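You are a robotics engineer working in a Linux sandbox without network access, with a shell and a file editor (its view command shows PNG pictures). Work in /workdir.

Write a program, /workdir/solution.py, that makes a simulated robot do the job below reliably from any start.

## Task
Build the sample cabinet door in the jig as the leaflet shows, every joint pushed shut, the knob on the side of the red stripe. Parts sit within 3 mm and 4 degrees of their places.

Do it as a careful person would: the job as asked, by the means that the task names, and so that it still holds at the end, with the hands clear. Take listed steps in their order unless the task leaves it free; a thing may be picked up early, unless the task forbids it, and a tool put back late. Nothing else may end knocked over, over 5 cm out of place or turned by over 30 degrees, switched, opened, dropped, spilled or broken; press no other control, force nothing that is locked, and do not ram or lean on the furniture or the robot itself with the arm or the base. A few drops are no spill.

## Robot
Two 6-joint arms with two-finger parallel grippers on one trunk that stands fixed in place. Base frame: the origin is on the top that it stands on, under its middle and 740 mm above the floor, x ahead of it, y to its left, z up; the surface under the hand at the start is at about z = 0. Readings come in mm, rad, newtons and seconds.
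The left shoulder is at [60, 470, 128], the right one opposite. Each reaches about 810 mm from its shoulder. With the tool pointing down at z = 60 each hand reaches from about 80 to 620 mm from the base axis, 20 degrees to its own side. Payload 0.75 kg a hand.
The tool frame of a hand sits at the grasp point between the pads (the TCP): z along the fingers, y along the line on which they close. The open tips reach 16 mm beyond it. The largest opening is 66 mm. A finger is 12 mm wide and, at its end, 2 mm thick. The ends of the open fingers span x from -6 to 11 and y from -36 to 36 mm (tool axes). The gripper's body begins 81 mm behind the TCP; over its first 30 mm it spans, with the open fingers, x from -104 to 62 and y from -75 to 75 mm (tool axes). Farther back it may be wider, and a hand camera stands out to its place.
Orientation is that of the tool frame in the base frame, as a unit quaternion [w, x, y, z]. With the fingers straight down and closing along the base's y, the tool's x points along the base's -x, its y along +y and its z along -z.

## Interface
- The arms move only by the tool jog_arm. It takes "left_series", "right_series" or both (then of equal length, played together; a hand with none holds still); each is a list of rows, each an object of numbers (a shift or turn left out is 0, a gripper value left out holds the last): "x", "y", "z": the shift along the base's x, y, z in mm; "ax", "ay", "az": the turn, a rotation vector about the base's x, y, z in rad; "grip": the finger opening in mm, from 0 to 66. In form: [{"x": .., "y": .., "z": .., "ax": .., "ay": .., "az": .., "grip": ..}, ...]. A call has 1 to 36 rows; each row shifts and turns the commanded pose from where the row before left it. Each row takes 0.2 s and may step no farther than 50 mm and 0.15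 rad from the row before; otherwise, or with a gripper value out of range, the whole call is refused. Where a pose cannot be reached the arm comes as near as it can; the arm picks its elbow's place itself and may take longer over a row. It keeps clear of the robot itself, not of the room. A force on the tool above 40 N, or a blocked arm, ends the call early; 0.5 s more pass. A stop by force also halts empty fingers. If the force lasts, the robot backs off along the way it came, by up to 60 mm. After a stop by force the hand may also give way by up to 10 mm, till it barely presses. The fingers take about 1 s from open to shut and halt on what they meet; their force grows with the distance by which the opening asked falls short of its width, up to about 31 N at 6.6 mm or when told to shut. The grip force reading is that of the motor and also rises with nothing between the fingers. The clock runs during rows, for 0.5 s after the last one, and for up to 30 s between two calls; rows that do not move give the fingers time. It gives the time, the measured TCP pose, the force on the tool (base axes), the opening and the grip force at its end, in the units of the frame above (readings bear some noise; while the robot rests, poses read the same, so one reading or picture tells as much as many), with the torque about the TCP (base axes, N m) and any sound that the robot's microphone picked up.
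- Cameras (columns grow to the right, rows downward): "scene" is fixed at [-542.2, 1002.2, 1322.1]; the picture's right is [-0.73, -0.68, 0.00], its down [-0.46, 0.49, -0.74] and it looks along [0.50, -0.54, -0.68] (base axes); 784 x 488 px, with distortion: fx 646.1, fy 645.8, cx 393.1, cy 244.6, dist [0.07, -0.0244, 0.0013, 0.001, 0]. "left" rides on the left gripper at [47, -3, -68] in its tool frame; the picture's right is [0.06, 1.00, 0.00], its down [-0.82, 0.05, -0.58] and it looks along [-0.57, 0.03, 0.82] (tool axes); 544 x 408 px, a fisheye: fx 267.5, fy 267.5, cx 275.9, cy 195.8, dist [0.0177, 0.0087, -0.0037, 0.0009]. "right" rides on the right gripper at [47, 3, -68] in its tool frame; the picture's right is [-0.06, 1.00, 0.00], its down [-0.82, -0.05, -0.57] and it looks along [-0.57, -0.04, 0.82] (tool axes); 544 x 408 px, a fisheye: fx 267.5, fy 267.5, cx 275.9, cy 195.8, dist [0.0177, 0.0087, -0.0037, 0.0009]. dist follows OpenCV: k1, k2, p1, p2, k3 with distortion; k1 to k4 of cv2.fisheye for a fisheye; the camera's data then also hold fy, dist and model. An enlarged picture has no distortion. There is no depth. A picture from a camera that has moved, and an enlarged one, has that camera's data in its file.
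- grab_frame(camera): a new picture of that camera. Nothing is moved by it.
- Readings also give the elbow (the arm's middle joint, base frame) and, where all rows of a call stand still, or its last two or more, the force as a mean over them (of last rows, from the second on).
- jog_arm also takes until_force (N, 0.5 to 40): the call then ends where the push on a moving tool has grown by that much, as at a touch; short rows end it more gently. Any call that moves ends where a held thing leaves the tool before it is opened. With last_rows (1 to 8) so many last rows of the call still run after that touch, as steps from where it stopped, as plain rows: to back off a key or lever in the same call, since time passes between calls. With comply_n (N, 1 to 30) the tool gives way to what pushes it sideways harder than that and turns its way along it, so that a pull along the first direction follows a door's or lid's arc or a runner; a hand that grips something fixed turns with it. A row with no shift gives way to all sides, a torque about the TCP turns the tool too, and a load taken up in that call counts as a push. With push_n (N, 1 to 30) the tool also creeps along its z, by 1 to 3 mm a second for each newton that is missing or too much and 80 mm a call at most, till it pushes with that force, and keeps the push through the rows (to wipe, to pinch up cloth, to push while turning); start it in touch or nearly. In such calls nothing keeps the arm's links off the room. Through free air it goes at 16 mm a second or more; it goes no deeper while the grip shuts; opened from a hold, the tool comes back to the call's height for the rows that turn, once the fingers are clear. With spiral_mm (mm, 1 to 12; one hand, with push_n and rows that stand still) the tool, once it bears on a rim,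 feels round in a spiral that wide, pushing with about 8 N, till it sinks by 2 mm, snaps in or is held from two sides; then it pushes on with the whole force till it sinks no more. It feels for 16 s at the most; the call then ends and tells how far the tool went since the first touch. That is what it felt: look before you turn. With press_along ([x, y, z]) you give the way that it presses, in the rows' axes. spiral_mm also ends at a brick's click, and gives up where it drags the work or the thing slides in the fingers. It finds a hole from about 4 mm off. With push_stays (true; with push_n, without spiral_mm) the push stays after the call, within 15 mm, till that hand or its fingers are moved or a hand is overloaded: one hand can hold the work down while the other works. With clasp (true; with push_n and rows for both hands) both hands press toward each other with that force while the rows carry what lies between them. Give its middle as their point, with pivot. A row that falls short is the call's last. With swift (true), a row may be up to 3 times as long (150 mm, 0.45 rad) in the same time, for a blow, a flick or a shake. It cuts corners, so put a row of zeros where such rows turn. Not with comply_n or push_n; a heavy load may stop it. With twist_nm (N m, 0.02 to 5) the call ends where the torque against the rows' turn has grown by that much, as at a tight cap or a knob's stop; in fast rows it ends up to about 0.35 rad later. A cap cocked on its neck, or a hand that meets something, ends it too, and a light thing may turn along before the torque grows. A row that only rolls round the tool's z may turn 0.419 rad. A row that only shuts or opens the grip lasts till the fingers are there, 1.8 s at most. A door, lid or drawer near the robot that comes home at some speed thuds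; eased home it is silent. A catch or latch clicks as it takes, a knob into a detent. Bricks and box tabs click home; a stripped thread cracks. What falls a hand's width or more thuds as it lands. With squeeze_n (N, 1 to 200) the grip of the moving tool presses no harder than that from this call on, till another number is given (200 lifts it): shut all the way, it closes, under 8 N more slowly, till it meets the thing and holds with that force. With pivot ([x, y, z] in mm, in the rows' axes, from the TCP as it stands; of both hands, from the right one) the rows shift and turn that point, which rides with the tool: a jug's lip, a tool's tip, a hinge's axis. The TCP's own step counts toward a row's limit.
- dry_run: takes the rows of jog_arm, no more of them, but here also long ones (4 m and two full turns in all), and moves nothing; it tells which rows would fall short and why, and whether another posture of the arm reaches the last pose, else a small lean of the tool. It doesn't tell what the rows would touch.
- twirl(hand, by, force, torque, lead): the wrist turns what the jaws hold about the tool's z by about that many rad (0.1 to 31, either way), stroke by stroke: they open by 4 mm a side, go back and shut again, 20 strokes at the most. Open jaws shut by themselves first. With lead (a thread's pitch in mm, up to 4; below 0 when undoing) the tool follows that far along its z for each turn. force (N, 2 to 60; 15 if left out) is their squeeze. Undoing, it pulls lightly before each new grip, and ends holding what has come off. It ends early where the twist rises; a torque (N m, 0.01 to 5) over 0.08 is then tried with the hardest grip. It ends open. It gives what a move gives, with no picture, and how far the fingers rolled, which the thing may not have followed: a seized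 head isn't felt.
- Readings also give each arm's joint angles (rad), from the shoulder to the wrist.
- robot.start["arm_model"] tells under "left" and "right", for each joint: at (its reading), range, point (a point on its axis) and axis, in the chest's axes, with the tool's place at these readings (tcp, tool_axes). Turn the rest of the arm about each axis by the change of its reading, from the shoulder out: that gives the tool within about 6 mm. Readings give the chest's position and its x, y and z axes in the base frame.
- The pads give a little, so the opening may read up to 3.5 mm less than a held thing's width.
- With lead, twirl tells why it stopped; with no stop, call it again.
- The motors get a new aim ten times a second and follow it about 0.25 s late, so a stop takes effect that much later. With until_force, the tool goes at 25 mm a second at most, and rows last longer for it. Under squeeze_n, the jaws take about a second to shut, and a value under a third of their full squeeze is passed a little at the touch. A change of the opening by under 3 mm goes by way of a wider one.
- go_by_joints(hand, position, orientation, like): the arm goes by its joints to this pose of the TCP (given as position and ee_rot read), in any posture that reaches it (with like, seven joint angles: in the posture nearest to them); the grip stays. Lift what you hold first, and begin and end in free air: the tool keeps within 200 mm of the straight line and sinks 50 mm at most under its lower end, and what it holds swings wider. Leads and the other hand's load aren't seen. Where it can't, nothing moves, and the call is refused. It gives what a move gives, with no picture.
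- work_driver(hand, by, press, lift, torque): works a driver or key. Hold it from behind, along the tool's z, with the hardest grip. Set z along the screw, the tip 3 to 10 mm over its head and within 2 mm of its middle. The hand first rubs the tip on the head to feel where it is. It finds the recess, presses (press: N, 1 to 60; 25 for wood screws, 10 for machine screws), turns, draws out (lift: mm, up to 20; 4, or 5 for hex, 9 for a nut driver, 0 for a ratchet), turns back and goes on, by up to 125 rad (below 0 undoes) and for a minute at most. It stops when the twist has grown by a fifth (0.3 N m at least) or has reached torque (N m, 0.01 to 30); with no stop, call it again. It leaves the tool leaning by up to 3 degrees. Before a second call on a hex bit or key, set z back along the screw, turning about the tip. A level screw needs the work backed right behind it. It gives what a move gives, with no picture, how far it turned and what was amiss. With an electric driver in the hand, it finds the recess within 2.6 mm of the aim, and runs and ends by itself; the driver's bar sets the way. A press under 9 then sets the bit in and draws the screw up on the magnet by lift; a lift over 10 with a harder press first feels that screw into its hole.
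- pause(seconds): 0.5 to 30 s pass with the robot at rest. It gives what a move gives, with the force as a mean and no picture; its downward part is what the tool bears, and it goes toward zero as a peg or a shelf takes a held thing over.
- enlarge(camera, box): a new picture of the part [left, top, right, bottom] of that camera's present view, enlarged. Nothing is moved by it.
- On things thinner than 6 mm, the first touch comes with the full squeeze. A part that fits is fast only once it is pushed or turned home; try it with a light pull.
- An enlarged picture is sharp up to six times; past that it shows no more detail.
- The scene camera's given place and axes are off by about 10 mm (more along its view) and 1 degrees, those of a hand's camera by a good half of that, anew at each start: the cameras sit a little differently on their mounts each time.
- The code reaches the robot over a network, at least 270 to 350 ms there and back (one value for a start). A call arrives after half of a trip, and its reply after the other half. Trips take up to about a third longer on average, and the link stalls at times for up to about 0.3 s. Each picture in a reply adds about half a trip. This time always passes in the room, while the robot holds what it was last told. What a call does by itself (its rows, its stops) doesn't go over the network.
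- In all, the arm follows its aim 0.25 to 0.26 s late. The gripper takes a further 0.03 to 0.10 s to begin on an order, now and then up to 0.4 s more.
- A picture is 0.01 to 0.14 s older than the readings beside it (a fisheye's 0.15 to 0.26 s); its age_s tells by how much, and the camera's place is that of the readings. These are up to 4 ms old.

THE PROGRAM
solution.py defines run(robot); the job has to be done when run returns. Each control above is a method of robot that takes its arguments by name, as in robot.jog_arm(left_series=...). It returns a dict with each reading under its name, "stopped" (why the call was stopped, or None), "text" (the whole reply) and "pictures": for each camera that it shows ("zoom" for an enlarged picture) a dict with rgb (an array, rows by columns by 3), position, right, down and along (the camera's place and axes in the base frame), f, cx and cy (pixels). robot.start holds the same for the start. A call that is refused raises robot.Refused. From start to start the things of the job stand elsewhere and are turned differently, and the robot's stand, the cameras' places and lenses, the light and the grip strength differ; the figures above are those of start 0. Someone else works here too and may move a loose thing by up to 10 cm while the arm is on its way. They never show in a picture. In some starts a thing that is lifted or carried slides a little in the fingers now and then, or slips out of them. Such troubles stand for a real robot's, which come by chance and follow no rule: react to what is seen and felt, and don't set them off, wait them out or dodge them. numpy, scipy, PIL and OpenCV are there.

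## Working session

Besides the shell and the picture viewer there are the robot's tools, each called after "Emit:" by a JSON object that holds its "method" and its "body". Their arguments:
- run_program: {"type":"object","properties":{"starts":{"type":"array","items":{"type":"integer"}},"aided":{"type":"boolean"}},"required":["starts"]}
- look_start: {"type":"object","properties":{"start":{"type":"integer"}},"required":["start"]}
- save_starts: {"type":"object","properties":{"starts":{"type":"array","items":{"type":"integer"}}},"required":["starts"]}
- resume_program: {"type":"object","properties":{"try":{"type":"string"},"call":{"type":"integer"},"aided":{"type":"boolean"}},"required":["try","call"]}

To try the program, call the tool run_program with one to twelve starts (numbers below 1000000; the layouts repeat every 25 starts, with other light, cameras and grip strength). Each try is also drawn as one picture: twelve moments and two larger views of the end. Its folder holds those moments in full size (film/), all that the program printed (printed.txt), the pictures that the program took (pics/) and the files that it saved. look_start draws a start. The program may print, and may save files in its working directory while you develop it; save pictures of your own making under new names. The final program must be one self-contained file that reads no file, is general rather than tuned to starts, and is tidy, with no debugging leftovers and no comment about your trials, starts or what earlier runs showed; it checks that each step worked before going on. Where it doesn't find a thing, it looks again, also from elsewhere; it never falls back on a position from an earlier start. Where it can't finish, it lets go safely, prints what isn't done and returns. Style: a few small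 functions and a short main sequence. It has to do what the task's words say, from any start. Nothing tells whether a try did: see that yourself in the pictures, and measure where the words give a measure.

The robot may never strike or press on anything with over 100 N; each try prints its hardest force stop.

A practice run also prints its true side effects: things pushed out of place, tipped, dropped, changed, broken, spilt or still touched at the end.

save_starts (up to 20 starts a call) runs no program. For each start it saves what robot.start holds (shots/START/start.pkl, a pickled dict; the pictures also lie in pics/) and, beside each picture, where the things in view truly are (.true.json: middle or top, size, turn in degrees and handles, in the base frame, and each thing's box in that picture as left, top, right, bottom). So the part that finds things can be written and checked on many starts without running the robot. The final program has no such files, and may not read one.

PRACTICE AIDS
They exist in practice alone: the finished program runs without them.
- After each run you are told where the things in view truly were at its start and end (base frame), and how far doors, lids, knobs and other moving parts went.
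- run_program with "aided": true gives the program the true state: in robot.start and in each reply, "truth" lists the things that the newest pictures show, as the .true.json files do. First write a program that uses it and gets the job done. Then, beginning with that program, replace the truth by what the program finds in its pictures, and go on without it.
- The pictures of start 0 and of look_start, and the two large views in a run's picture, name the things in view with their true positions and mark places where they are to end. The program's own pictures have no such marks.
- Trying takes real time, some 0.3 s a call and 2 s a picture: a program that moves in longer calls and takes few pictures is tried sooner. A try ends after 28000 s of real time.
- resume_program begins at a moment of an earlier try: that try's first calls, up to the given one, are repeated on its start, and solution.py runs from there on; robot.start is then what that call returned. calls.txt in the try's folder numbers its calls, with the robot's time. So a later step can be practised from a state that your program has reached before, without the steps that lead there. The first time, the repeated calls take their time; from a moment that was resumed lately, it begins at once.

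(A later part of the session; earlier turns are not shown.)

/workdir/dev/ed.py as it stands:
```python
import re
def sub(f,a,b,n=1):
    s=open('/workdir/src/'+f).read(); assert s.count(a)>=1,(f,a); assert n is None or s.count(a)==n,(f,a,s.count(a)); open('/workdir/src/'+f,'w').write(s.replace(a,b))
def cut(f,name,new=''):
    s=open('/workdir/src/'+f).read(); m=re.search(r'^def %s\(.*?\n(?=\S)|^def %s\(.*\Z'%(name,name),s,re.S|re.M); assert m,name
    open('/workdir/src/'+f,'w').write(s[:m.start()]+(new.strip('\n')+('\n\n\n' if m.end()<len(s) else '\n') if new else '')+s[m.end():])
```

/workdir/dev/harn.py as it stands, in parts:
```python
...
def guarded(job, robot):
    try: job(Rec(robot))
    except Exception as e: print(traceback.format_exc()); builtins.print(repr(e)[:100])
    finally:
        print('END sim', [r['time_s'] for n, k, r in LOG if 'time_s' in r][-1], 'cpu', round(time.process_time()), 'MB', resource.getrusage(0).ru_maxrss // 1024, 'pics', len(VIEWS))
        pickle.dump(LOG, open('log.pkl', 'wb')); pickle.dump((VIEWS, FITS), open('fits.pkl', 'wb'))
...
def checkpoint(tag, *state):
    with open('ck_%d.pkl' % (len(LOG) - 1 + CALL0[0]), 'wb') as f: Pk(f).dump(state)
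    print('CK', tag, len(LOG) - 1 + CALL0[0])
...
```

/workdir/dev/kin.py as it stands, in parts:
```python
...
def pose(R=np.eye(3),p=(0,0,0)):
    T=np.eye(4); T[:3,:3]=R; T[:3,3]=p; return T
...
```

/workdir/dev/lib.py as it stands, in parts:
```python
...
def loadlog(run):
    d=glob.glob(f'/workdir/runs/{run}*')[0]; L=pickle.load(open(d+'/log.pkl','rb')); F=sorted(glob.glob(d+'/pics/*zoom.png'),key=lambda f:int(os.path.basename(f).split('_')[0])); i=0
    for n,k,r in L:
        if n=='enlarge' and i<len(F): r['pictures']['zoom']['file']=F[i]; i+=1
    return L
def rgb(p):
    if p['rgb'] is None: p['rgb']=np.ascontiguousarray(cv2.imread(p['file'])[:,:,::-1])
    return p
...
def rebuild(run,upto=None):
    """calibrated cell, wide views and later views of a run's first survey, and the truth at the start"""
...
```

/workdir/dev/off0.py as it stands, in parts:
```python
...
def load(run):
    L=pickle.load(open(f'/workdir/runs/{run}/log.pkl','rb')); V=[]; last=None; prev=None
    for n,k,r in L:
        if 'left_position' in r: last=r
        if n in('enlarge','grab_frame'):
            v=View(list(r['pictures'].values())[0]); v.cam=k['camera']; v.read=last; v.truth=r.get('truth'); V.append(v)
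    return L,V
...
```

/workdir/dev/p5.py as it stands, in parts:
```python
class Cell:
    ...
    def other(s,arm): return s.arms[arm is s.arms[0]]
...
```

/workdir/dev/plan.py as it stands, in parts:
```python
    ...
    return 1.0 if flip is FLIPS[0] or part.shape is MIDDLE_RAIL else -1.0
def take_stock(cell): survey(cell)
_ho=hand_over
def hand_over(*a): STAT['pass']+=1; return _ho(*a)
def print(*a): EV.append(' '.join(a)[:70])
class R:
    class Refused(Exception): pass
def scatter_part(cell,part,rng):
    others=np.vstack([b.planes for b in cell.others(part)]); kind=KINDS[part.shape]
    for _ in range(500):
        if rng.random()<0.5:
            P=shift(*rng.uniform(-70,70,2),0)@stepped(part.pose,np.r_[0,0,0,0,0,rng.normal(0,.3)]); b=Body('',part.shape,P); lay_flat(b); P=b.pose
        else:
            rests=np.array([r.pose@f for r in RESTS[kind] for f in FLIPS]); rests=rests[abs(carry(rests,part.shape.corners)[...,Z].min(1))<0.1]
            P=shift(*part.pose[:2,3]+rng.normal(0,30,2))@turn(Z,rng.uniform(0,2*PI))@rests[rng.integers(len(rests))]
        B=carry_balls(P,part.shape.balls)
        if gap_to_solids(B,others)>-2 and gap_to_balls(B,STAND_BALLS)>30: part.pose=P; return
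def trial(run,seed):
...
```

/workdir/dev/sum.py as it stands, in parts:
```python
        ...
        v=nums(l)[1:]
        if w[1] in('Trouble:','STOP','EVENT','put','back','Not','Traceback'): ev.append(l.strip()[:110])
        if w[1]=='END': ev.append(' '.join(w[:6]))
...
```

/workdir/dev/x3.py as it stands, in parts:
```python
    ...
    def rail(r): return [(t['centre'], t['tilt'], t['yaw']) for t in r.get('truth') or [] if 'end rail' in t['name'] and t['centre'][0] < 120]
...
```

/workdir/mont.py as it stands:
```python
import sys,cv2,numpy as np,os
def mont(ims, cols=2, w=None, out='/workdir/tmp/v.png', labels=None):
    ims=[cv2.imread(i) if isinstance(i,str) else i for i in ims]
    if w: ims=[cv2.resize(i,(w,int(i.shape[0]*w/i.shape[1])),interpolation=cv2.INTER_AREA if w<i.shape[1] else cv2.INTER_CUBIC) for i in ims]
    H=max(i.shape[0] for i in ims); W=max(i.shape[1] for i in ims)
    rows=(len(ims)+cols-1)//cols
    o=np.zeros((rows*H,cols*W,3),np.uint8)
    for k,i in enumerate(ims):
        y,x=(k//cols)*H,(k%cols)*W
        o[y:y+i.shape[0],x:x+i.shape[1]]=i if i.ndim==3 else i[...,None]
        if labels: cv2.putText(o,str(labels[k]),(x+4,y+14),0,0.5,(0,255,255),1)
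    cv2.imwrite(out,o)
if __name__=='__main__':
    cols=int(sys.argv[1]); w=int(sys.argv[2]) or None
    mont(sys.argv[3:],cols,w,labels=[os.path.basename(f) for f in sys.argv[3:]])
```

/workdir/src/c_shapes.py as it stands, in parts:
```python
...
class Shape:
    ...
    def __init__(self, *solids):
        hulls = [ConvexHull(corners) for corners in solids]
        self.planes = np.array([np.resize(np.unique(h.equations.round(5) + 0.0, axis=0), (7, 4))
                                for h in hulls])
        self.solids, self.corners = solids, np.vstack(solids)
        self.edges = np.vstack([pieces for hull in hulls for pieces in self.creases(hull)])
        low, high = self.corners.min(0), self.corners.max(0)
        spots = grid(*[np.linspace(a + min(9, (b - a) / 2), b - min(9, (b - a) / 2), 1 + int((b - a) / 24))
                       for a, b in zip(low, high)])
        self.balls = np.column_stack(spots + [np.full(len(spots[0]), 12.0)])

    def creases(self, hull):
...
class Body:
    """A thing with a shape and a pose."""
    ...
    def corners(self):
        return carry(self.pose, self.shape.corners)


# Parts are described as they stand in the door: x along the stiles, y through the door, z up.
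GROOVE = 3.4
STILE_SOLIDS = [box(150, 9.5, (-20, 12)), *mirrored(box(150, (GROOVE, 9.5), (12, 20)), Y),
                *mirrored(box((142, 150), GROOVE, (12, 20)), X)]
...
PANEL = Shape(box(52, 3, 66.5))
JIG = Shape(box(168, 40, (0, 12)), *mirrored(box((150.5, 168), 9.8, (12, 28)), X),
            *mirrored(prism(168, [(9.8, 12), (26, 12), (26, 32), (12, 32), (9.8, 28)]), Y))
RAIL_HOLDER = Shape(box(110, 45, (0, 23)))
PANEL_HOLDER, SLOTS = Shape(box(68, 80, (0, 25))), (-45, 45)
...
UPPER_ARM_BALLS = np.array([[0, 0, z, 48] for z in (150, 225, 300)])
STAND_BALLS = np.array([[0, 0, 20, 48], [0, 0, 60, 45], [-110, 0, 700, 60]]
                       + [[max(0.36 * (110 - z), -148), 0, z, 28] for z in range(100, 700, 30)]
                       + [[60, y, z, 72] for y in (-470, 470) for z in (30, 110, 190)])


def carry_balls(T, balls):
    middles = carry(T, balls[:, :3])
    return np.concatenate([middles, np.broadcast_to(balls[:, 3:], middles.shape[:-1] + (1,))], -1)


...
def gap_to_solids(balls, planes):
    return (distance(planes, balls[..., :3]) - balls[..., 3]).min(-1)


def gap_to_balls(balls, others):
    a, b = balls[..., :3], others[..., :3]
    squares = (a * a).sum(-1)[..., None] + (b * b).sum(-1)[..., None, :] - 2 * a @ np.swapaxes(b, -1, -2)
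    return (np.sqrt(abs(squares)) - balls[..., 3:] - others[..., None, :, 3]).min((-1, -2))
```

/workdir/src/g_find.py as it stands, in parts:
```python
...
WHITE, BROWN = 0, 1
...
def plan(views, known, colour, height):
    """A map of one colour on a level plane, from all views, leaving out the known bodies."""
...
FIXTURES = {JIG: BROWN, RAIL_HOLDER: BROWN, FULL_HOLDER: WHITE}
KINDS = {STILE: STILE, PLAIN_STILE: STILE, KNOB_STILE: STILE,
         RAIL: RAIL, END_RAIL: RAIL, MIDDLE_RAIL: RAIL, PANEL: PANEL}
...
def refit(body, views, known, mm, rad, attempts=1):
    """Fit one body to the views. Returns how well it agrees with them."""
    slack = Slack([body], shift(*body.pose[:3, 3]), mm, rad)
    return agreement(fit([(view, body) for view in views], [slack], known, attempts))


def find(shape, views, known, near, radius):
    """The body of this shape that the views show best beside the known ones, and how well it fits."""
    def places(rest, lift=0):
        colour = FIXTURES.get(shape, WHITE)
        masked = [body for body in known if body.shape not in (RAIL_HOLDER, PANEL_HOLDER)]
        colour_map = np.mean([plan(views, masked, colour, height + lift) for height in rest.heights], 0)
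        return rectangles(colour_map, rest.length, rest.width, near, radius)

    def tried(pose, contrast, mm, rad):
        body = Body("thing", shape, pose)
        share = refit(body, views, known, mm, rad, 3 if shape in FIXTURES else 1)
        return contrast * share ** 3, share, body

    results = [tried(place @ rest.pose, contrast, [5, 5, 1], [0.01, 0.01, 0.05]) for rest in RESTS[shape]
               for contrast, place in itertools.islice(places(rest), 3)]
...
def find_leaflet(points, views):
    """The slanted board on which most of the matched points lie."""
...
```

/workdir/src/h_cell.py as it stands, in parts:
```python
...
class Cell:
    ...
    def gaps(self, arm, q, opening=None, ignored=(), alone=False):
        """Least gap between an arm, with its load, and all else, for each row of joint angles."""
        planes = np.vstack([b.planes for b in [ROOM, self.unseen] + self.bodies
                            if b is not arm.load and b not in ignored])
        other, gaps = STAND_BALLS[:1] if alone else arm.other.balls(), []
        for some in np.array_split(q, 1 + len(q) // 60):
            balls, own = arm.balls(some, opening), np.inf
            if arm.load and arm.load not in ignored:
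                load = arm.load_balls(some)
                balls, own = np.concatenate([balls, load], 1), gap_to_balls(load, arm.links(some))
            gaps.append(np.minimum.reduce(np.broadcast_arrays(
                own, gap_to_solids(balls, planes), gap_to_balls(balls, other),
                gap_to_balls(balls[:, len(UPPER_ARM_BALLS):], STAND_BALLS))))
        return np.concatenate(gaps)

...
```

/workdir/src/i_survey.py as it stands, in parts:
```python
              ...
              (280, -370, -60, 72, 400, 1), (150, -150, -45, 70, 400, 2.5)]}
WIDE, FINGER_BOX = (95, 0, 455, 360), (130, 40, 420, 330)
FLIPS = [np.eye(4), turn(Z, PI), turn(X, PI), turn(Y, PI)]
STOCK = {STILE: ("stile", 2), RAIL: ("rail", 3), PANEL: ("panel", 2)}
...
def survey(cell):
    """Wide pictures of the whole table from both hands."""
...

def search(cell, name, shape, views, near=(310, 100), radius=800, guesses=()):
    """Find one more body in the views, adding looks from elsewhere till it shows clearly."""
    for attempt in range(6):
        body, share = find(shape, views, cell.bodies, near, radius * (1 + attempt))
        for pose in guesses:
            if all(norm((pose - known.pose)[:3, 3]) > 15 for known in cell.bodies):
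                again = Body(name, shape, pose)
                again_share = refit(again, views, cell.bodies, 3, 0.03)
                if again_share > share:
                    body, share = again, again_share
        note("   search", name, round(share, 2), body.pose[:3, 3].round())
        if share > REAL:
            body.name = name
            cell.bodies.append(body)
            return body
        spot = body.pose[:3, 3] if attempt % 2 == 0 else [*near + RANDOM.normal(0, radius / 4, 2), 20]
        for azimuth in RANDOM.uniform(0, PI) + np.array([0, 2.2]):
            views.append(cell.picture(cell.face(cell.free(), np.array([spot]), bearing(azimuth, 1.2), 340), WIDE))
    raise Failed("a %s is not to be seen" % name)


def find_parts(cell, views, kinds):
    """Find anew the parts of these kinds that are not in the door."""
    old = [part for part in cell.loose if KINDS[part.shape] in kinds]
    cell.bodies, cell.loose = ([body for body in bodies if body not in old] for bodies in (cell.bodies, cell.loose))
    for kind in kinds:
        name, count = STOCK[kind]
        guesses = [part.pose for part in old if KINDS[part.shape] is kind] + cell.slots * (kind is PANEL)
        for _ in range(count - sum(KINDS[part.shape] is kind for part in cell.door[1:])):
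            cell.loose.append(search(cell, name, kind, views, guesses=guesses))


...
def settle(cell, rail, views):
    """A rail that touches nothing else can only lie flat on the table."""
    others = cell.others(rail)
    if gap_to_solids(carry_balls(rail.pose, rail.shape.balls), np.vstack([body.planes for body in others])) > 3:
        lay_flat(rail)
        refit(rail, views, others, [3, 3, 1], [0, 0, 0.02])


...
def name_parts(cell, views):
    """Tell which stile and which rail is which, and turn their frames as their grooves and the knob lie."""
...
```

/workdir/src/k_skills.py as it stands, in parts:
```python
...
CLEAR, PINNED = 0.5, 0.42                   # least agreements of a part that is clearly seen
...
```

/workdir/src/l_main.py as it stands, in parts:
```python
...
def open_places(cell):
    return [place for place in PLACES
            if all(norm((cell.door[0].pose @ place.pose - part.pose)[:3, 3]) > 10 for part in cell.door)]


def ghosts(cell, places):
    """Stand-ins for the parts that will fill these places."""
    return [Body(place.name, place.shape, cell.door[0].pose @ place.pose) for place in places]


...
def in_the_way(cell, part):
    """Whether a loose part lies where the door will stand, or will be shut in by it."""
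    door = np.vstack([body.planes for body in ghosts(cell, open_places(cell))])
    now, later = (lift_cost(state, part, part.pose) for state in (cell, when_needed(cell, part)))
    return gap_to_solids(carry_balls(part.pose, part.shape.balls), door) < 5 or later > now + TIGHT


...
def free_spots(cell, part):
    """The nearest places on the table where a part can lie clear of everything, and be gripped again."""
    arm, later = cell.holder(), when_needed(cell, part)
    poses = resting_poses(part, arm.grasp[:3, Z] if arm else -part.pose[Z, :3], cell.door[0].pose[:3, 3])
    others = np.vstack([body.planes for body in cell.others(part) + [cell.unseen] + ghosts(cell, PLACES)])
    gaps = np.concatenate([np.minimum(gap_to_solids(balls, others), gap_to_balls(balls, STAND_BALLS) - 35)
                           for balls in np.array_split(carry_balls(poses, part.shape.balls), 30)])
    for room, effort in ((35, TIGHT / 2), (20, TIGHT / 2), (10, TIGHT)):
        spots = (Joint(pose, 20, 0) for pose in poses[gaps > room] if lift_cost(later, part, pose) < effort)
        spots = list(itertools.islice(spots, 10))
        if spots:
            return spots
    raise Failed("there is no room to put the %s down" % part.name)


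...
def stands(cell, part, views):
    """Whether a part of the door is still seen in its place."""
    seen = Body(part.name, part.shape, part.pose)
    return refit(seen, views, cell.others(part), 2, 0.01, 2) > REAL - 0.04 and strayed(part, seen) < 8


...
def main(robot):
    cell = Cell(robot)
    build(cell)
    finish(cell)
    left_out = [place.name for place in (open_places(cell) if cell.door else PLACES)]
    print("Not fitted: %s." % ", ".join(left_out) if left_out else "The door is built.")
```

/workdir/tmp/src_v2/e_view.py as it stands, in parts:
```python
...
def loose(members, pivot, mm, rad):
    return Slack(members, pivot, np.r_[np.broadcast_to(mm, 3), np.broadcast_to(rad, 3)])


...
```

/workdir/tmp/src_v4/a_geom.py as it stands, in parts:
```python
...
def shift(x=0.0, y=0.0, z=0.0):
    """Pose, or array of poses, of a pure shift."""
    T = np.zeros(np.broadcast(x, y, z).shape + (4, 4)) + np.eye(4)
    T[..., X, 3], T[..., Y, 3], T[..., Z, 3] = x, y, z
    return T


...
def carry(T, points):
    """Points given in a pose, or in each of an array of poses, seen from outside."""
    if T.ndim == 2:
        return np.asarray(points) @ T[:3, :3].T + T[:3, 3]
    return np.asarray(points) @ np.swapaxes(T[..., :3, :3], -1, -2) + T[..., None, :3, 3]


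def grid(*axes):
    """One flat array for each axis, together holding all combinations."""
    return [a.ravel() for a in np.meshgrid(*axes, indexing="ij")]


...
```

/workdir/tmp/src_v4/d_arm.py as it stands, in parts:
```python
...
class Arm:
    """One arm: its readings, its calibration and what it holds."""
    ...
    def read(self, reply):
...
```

```bash
cd /workdir; python dev/slides.py 020_start1{12,13,15,17,19,20,21,24,25,26,28} 2>&1 | grep -v grips | cut -c1-170; python - <<'EOF'
exec(open('/workdir/dev/lib.py').read())
for run,c in (('020_start113',358),('020_start117',744),('020_start128',271)):
    L=loadlog(run)
    for i in (c-1,c,c+1,c+4):
        n,k,r=L[i]; w={'020_start113':'middle','020_start117':'knob','020_start128':'end rail'}[run]
        print(run[-3:],i,r.get('left_position'),[(x['centre'],x.get('tilt'),x['yaw']) for x in r.get('truth') or [] if w in x['name']])
L=loadlog('020_start128')
for i in range(826,842):
    n,k,r=L[i]
    if n=='jog_arm': print(i,len(k['right_series']),r['right_position'],r['right_opening'],r['right_finger_force'],r['right_force'])
EOF
```

```text
113 358 left middle rail LOST; gripped at 357
117 744 left knob stile LOST; gripped at 743
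128 271 left end rail LOST; gripped at 270
128 841 right knob stile LOST; gripped at 837
113 357 [216.8, 362.1, 19.0] [([217.0, 358.0, 10.0], 90, -85.0)]
113 358 [218.1, 361.5, 87.2] [([215.0, 355.0, 10.0], 90, -90.0)]
113 359 [217.9, 361.4, 86.4] [([215.0, 355.0, 10.0], 90, -90.0)]
113 362 [233.0, 364.2, 149.7] [([215.0, 355.0, 10.0], 90, -90.0)]
117 743 [184.6, 4.4, 46.6] [([185.0, -4.0, 20.0], 0, 63.0)]
117 744 [184.8, 3.0, 118.9] [([179.0, -3.0, 20.0], 0, 59.0)]
117 745 [184.9, 3.3, 118.3] [([179.0, -3.0, 20.0], 0, 59.0)]
117 748 [175.3, -10.8, 178.3] [([179.0, -3.0, 20.0], 0, 59.0)]
128 270 [443.4, 100.5, 17.2] [([188.0, 188.0, 10.0], 90, 65.0), ([443.0, 97.0, 10.0], 90, 72.0)]
128 271 [441.7, 98.3, 95.3] [([188.0, 188.0, 10.0], 90, 65.0), ([441.0, 94.0, 10.0], 90, 79.0)]
128 272 [441.4, 99.0, 94.1] [([188.0, 188.0, 10.0], 90, 65.0), ([441.0, 94.0, 10.0], 90, 79.0)]
128 275 [423.9, 108.0, 150.6] [([188.0, 188.0, 10.0], 90, 65.0), ([441.0, 94.0, 10.0], 90, 79.0)]
826 2 [175.6, 11.5, 74.0] 28.7 0.0 [-2.3, -5.8, -1.8]
827 3 [174.3, 12.1, 70.3] 28.7 0.1 [-3.5, -15.5, -4.4]
828 3 [175.1, 10.2, 66.7] 28.7 0.0 [6.2, 25.6, 0.5]
829 3 [174.7, 10.5, 65.8] 28.7 0.2 [6.9, 23.0, 1.5]
830 3 [174.0, 8.5, 58.3] 28.7 0.1 [6.8, 25.1, -0.2]
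831 3 [173.6, 7.4, 57.3] 28.7 0.1 [4.9, 21.2, 0.0]
832 3 [173.1, 7.3, 53.5] 28.7 0.2 [4.6, 16.6, 0.3]
833 3 [173.9, 6.3, 50.1] 28.7 0.1 [6.2, 23.2, -0.1]
834 3 [173.2, 4.7, 45.1] 28.7 0.1 [6.6, 24.3, -0.5]
835 3 [173.0, 4.6, 43.4] 28.7 0.1 [5.8, 20.5, -0.3]
836 2 [173.1, 5.3, 44.7] 28.7 0.0 [-4.8, -16.2, -4.0]
837 2 [173.3, 5.5, 44.8] 18.4 33.2 [-2.3, -6.9, -0.4]
838 16 [174.6, 6.0, 173.0] 18.4 33.6 [-4.7, -19.0, -10.6]
840 25 [250.7, -23.9, 303.6] 18.5 33.2 [2.7, 6.3, -3.3]
841 24 [310.1, -32.1, 272.8] 0.0 25.9 [2.8, 3.7, 2.3]
```

```bash
cd /workdir; cat > tmp/t54.py <<'EOF'
import resource
mb=lambda s:print(s,resource.getrusage(0).ru_maxrss//1024)
exec(open('/workdir/dev/lib.py').read()); cv2.setNumThreads(1)
mb('import')
L=loadlog('020_start112'); mb('log')
_f=features
def features(v):
    r=_f(v); mb('feat %s %d'%(v.rgb.shape,len(r[0]))) if v.n<12 else 0; return r
cell,wide,later,pts,T=rebuild('020_start112'); mb('calib')
lf=find_leaflet(pts,wide); mb('leaf'); b,s=find(JIG,wide,[lf],(310,100),800); mb('jig')
EOF
OMP_NUM_THREADS=1 python tmp/t54.py
```

```text
import 365
log 365
feat (544, 544, 3) 805 385
feat (544, 544, 3) 987 385
calib 389
leaf 389
jig 389
```

```bash
cd /workdir; cp -r src tmp/src_v5; cat > tmp/e1.py <<'EOF'
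exec(open('/workdir/dev/ed.py').read())
sub('c_shapes.py','''        low, high = self.corners.min(0), self.corners.max(0)
        spots = grid(*[np.linspace(a + min(9, (b - a) / 2), b - min(9, (b - a) / 2), 1 + int((b - a) / 24))
                       for a, b in zip(low, high)])
        self.balls = np.column_stack(spots + [np.full(len(spots[0]), 12.0)])
''','''
    @functools.cached_property
    def balls(self):
        """Balls (x, y, z, radius) that fill the shape's bounds."""
        spots = grid(*[np.linspace(a + min(9, (b - a) / 2), b - min(9, (b - a) / 2), 1 + int((b - a) / 24))
                       for a, b in zip(self.corners.min(0), self.corners.max(0))])
        return np.column_stack(spots + [np.full(len(spots[0]), 12.0)])
''')
sub('c_shapes.py','''for z in (30, 110, 190)])
''','''for z in (30, 110, 190)])
KEEP_OUT = np.vstack([STAND_BALLS + [0, 0, 0, 6],      # where the robot will not take a hand
                      [[x, y, z, radius] for y in (-470, 470) for x, z, radius in ((60, 25, 124), (10, 60, 96))]])
''')
sub('c_shapes.py','''        return carry(self.pose, self.shape.corners)
''','''        return carry(self.pose, self.shape.corners)

    def gap(self, others):
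        """Roughly the least distance from these bodies; below -12 it reaches into one of them."""
        return gap_to_solids(carry_balls(self.pose, self.shape.balls), np.vstack([b.planes for b in others]))
''')
sub('h_cell.py',"gap_to_balls(balls[:, len(UPPER_ARM_BALLS):], STAND_BALLS))))","gap_to_balls(balls[:, len(UPPER_ARM_BALLS):], KEEP_OUT))))")
sub('i_survey.py',"if gap_to_solids(carry_balls(rail.pose, rail.shape.balls), np.vstack([body.planes for body in others])) > 3:","if rail.gap(others) > 3:")
sub('l_main.py','''    door = np.vstack([body.planes for body in ghosts(cell, open_places(cell))])
''','')
sub('l_main.py',"return gap_to_solids(carry_balls(part.pose, part.shape.balls), door) < 5 or","return part.gap(ghosts(cell, open_places(cell))) < 5 or")
sub('l_main.py',"gap_to_balls(balls, STAND_BALLS) - 35)","gap_to_balls(balls, KEEP_OUT) - 15)")
sub('g_find.py','''    def places(rest, lift=0):
        colour = FIXTURES.get(shape, WHITE)
        masked = [body for body in known if body.shape not in (RAIL_HOLDER, PANEL_HOLDER)]
        colour_map = np.mean([plan(views, masked, colour, height + lift) for height in rest.heights], 0)
''','''    def places(rest, lift=0):
        colour = FIXTURES.get(shape, WHITE)
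        colour_map = np.mean([plan(views, solid, colour, height + lift) for height in rest.heights], 0)
''')
sub('g_find.py','''        share = refit(body, views, known, mm, rad, 3 if shape in FIXTURES else 1)
        return contrast * share ** 3, share, body

''','''        share = refit(body, views, known, mm, rad, 3 if shape in FIXTURES else 1) * (body.gap(solid) > -12)
        return contrast * share ** 3, share, body

    solid = [body for body in known if body.shape not in (RAIL_HOLDER, PANEL_HOLDER)]
''')
sub('i_survey.py',"def search(cell, name, shape, views, near=(310, 100), radius=800, guesses=()):","def search(cell, name, shape, views, near=MIDDLE, radius=EVERYWHERE, guesses=()):")
sub('i_survey.py',"WIDE, FINGER_BOX =","MIDDLE, EVERYWHERE = (310, 100), 800    # of the work place\nWIDE, FINGER_BOX =")
cut('i_survey.py','find_parts','''
def find_parts(cell, views, kinds, guesses=()):
    """Find anew the parts of these kinds that are not in the door. `guesses` are bodies that they may be."""
    old = [part for part in cell.loose if KINDS[part.shape] in kinds]
    cell.bodies, cell.loose = ([body for body in bodies if body not in old] for bodies in (cell.bodies, cell.loose))
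    for kind in kinds:
        name, count = STOCK[kind]
        poses = [part.pose for part in [*old, *guesses] if KINDS[part.shape] is kind] + cell.slots * (kind is PANEL)
        for _ in range(count - sum(KINDS[part.shape] is kind for part in cell.door[1:])):
            cell.loose.append(search(cell, name, kind, views, guesses=poses))
''')
cut('l_main.py','take_stock','''
def take_stock(cell):
    """Find the loose parts anew, and any part that has left the door and is seen elsewhere."""
    views = survey(cell)
    lodged = [Body("part", part.shape, shift(z=joint.entry * share) @ joint.pose)
              for joint in next_joints(cell) for part in cell.loose for share in (0, 0.5, 1)
              if norm((joint.pose - part.pose)[:3, :3]) < 1 and norm((joint.pose - part.pose)[:2, 3]) < 50]
    find_parts(cell, views, list(STOCK), lodged)
    for part in [part for part in cell.door[1:] if not stands(cell, part, views)]:
        elsewhere, share = find(KINDS[part.shape], views, cell.bodies, MIDDLE, EVERYWHERE)
        if share > CLEAR + 0.05:
            part.shape, part.pose = elsewhere.shape, elsewhere.pose
            cell.door.remove(part)
            cell.loose.append(part)
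    name_parts(cell, views)
''')
EOF
python tmp/e1.py; OMP_NUM_THREADS=1 python tmp/t54.py | tail -2;  export OMP_NUM_THREADS=1; (timeout 400 python dev/plan.py '[0]' 'LAY[::2]' > tmp/pl_a.txt 2>&1 &); timeout 400 python dev/plan.py '[0]' 'LAY[1::2]' > tmp/pl_b.txt 2>&1; sleep 3; cat tmp/pl_a.txt tmp/pl_b.txt | cut -c1-300
```

```text
leaf ['252800', '223852']
jig ['252800', '224860']
016_start100 0 OK 3557 141 5 18 | aside knob stile
016_start102 0 OK 3135 129 2 17 | 
016_start104 0 OK 3228 132 3 17 | 
016_start108 0 OK 3282 132 3 17 | margin -0.20 go
017_start105 0 OK 3250 135 3 18 | aside knob stile
017_start109 0 OK 3295 137 4 17 | 
019_start112 0 OK 2978 130 3 16 | 
019_start114 0 OK 3177 132 3 16 | 
019_start117 0 OK 3142 135 4 16 | 
019_start119 0 OK 3044 127 2 14 | 
019_start121 0 OK 3225 138 3 17 | aside knob stile | aside middle rail
016_start101 0 OK 3059 130 3 17 | 
016_start103 0 OK 3580 141 5 19 | aside middle rail
016_start107 0 OK 3363 132 3 16 | 
016_start110 0 OK 3221 132 3 16 | 
017_start106 0 OK 3088 135 3 16 | aside middle rail
017_start111 0 OK 2920 127 2 16 | 
019_start113 0 OK 3412 137 4 17 | 
019_start116 0 OK 3490 141 5 18 | aside knob stile
019_start118 0 OK 3127 129 2 15 | 
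019_start120 0 OK 3682 144 6 17 | aside middle rail
019_start122 0 OK 3373 132 3 16 | 
```

View /workdir/tmp/plan_019_start118_8.png

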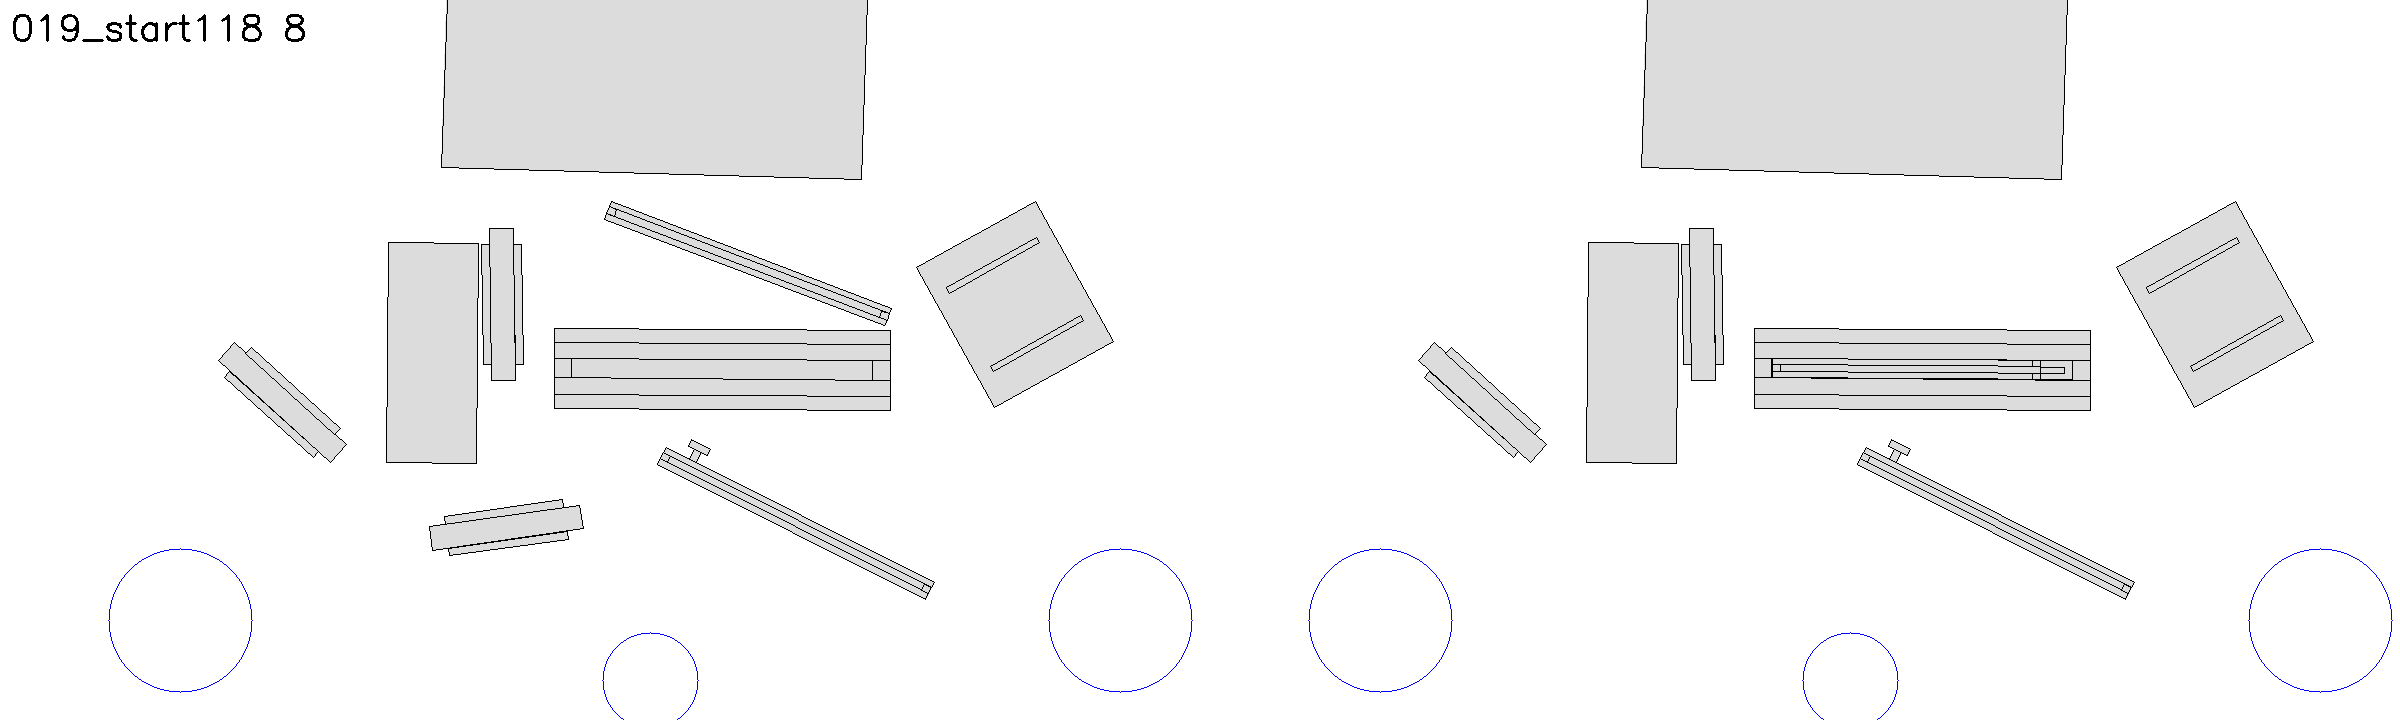

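```bash
cd /workdir; cat > dev/p10.py <<'EOF'
# fault injection: drop carried parts at random
PATIENCE = 10
def faulty(robot):
    rng = np.random.default_rng(int(abs(robot.start['left_position'][0] * 977 + robot.start['right_position'][1] * 131) * 10) % 99991)
    panels = rng.random() < PANEL_SHARE; dropped = []; _jog = Arm.jog
    def jog(arm, rows):
        f, names = sys._getframe(1), []
        while f: names.append(f.f_code.co_name); f = f.f_back
        if arm.load and not arm.other.load and 'x' in rows[0] and len(dropped) < 4 and arm.load.name not in dropped and 'finish' not in names:
            if arm.load.shape is PANEL: p = panels * (0.5 * ('pick' in names and 'draw_off' in names) + 0.15 * ('sweep' in names))
            else: p = 0.25 * ('sweep' in names) + 0.1 * ('line_up' in names and 'slide' in names)
            if rng.random() < p:
                k = 4 if 'draw_off' in names else int(rng.integers(len(rows))); dropped.append(arm.load.name)
                rows = rows[:k + 3]; rows[k] = dict(rows[k], grip=arm.width + 6.0)
                _jog(arm, rows); print('DROP', arm.load.name, [n for n in names if n in ('pick', 'hand_over', 'line_up', 'bring', 'inspect')], arm.load.pose[:3, 3].round())
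                return _jog(arm, [{'grip': 0.0}, {}])
        return _jog(arm, rows)
    Arm.jog = jog
    main(robot)
PANEL_SHARE = 0.3
def run(robot): guarded(faulty, robot)
EOF
sed -i "s/'back','Not'/'back','DROP','Not'/" dev/sum.py
python - <<'EOF'
exec(open('/workdir/dev/ed.py').read())
sub('l_main.py','''    views = survey(cell)
    lodged''','''    checkpoint("stock", cell)
    views = survey(cell)
    lodged''')
EOF
./mk.sh src/*.py dev/harn.py dev/p10.py; python dev/names.py
```

```text
unused restore
unused method __getattr__
unused method persistent_id
```

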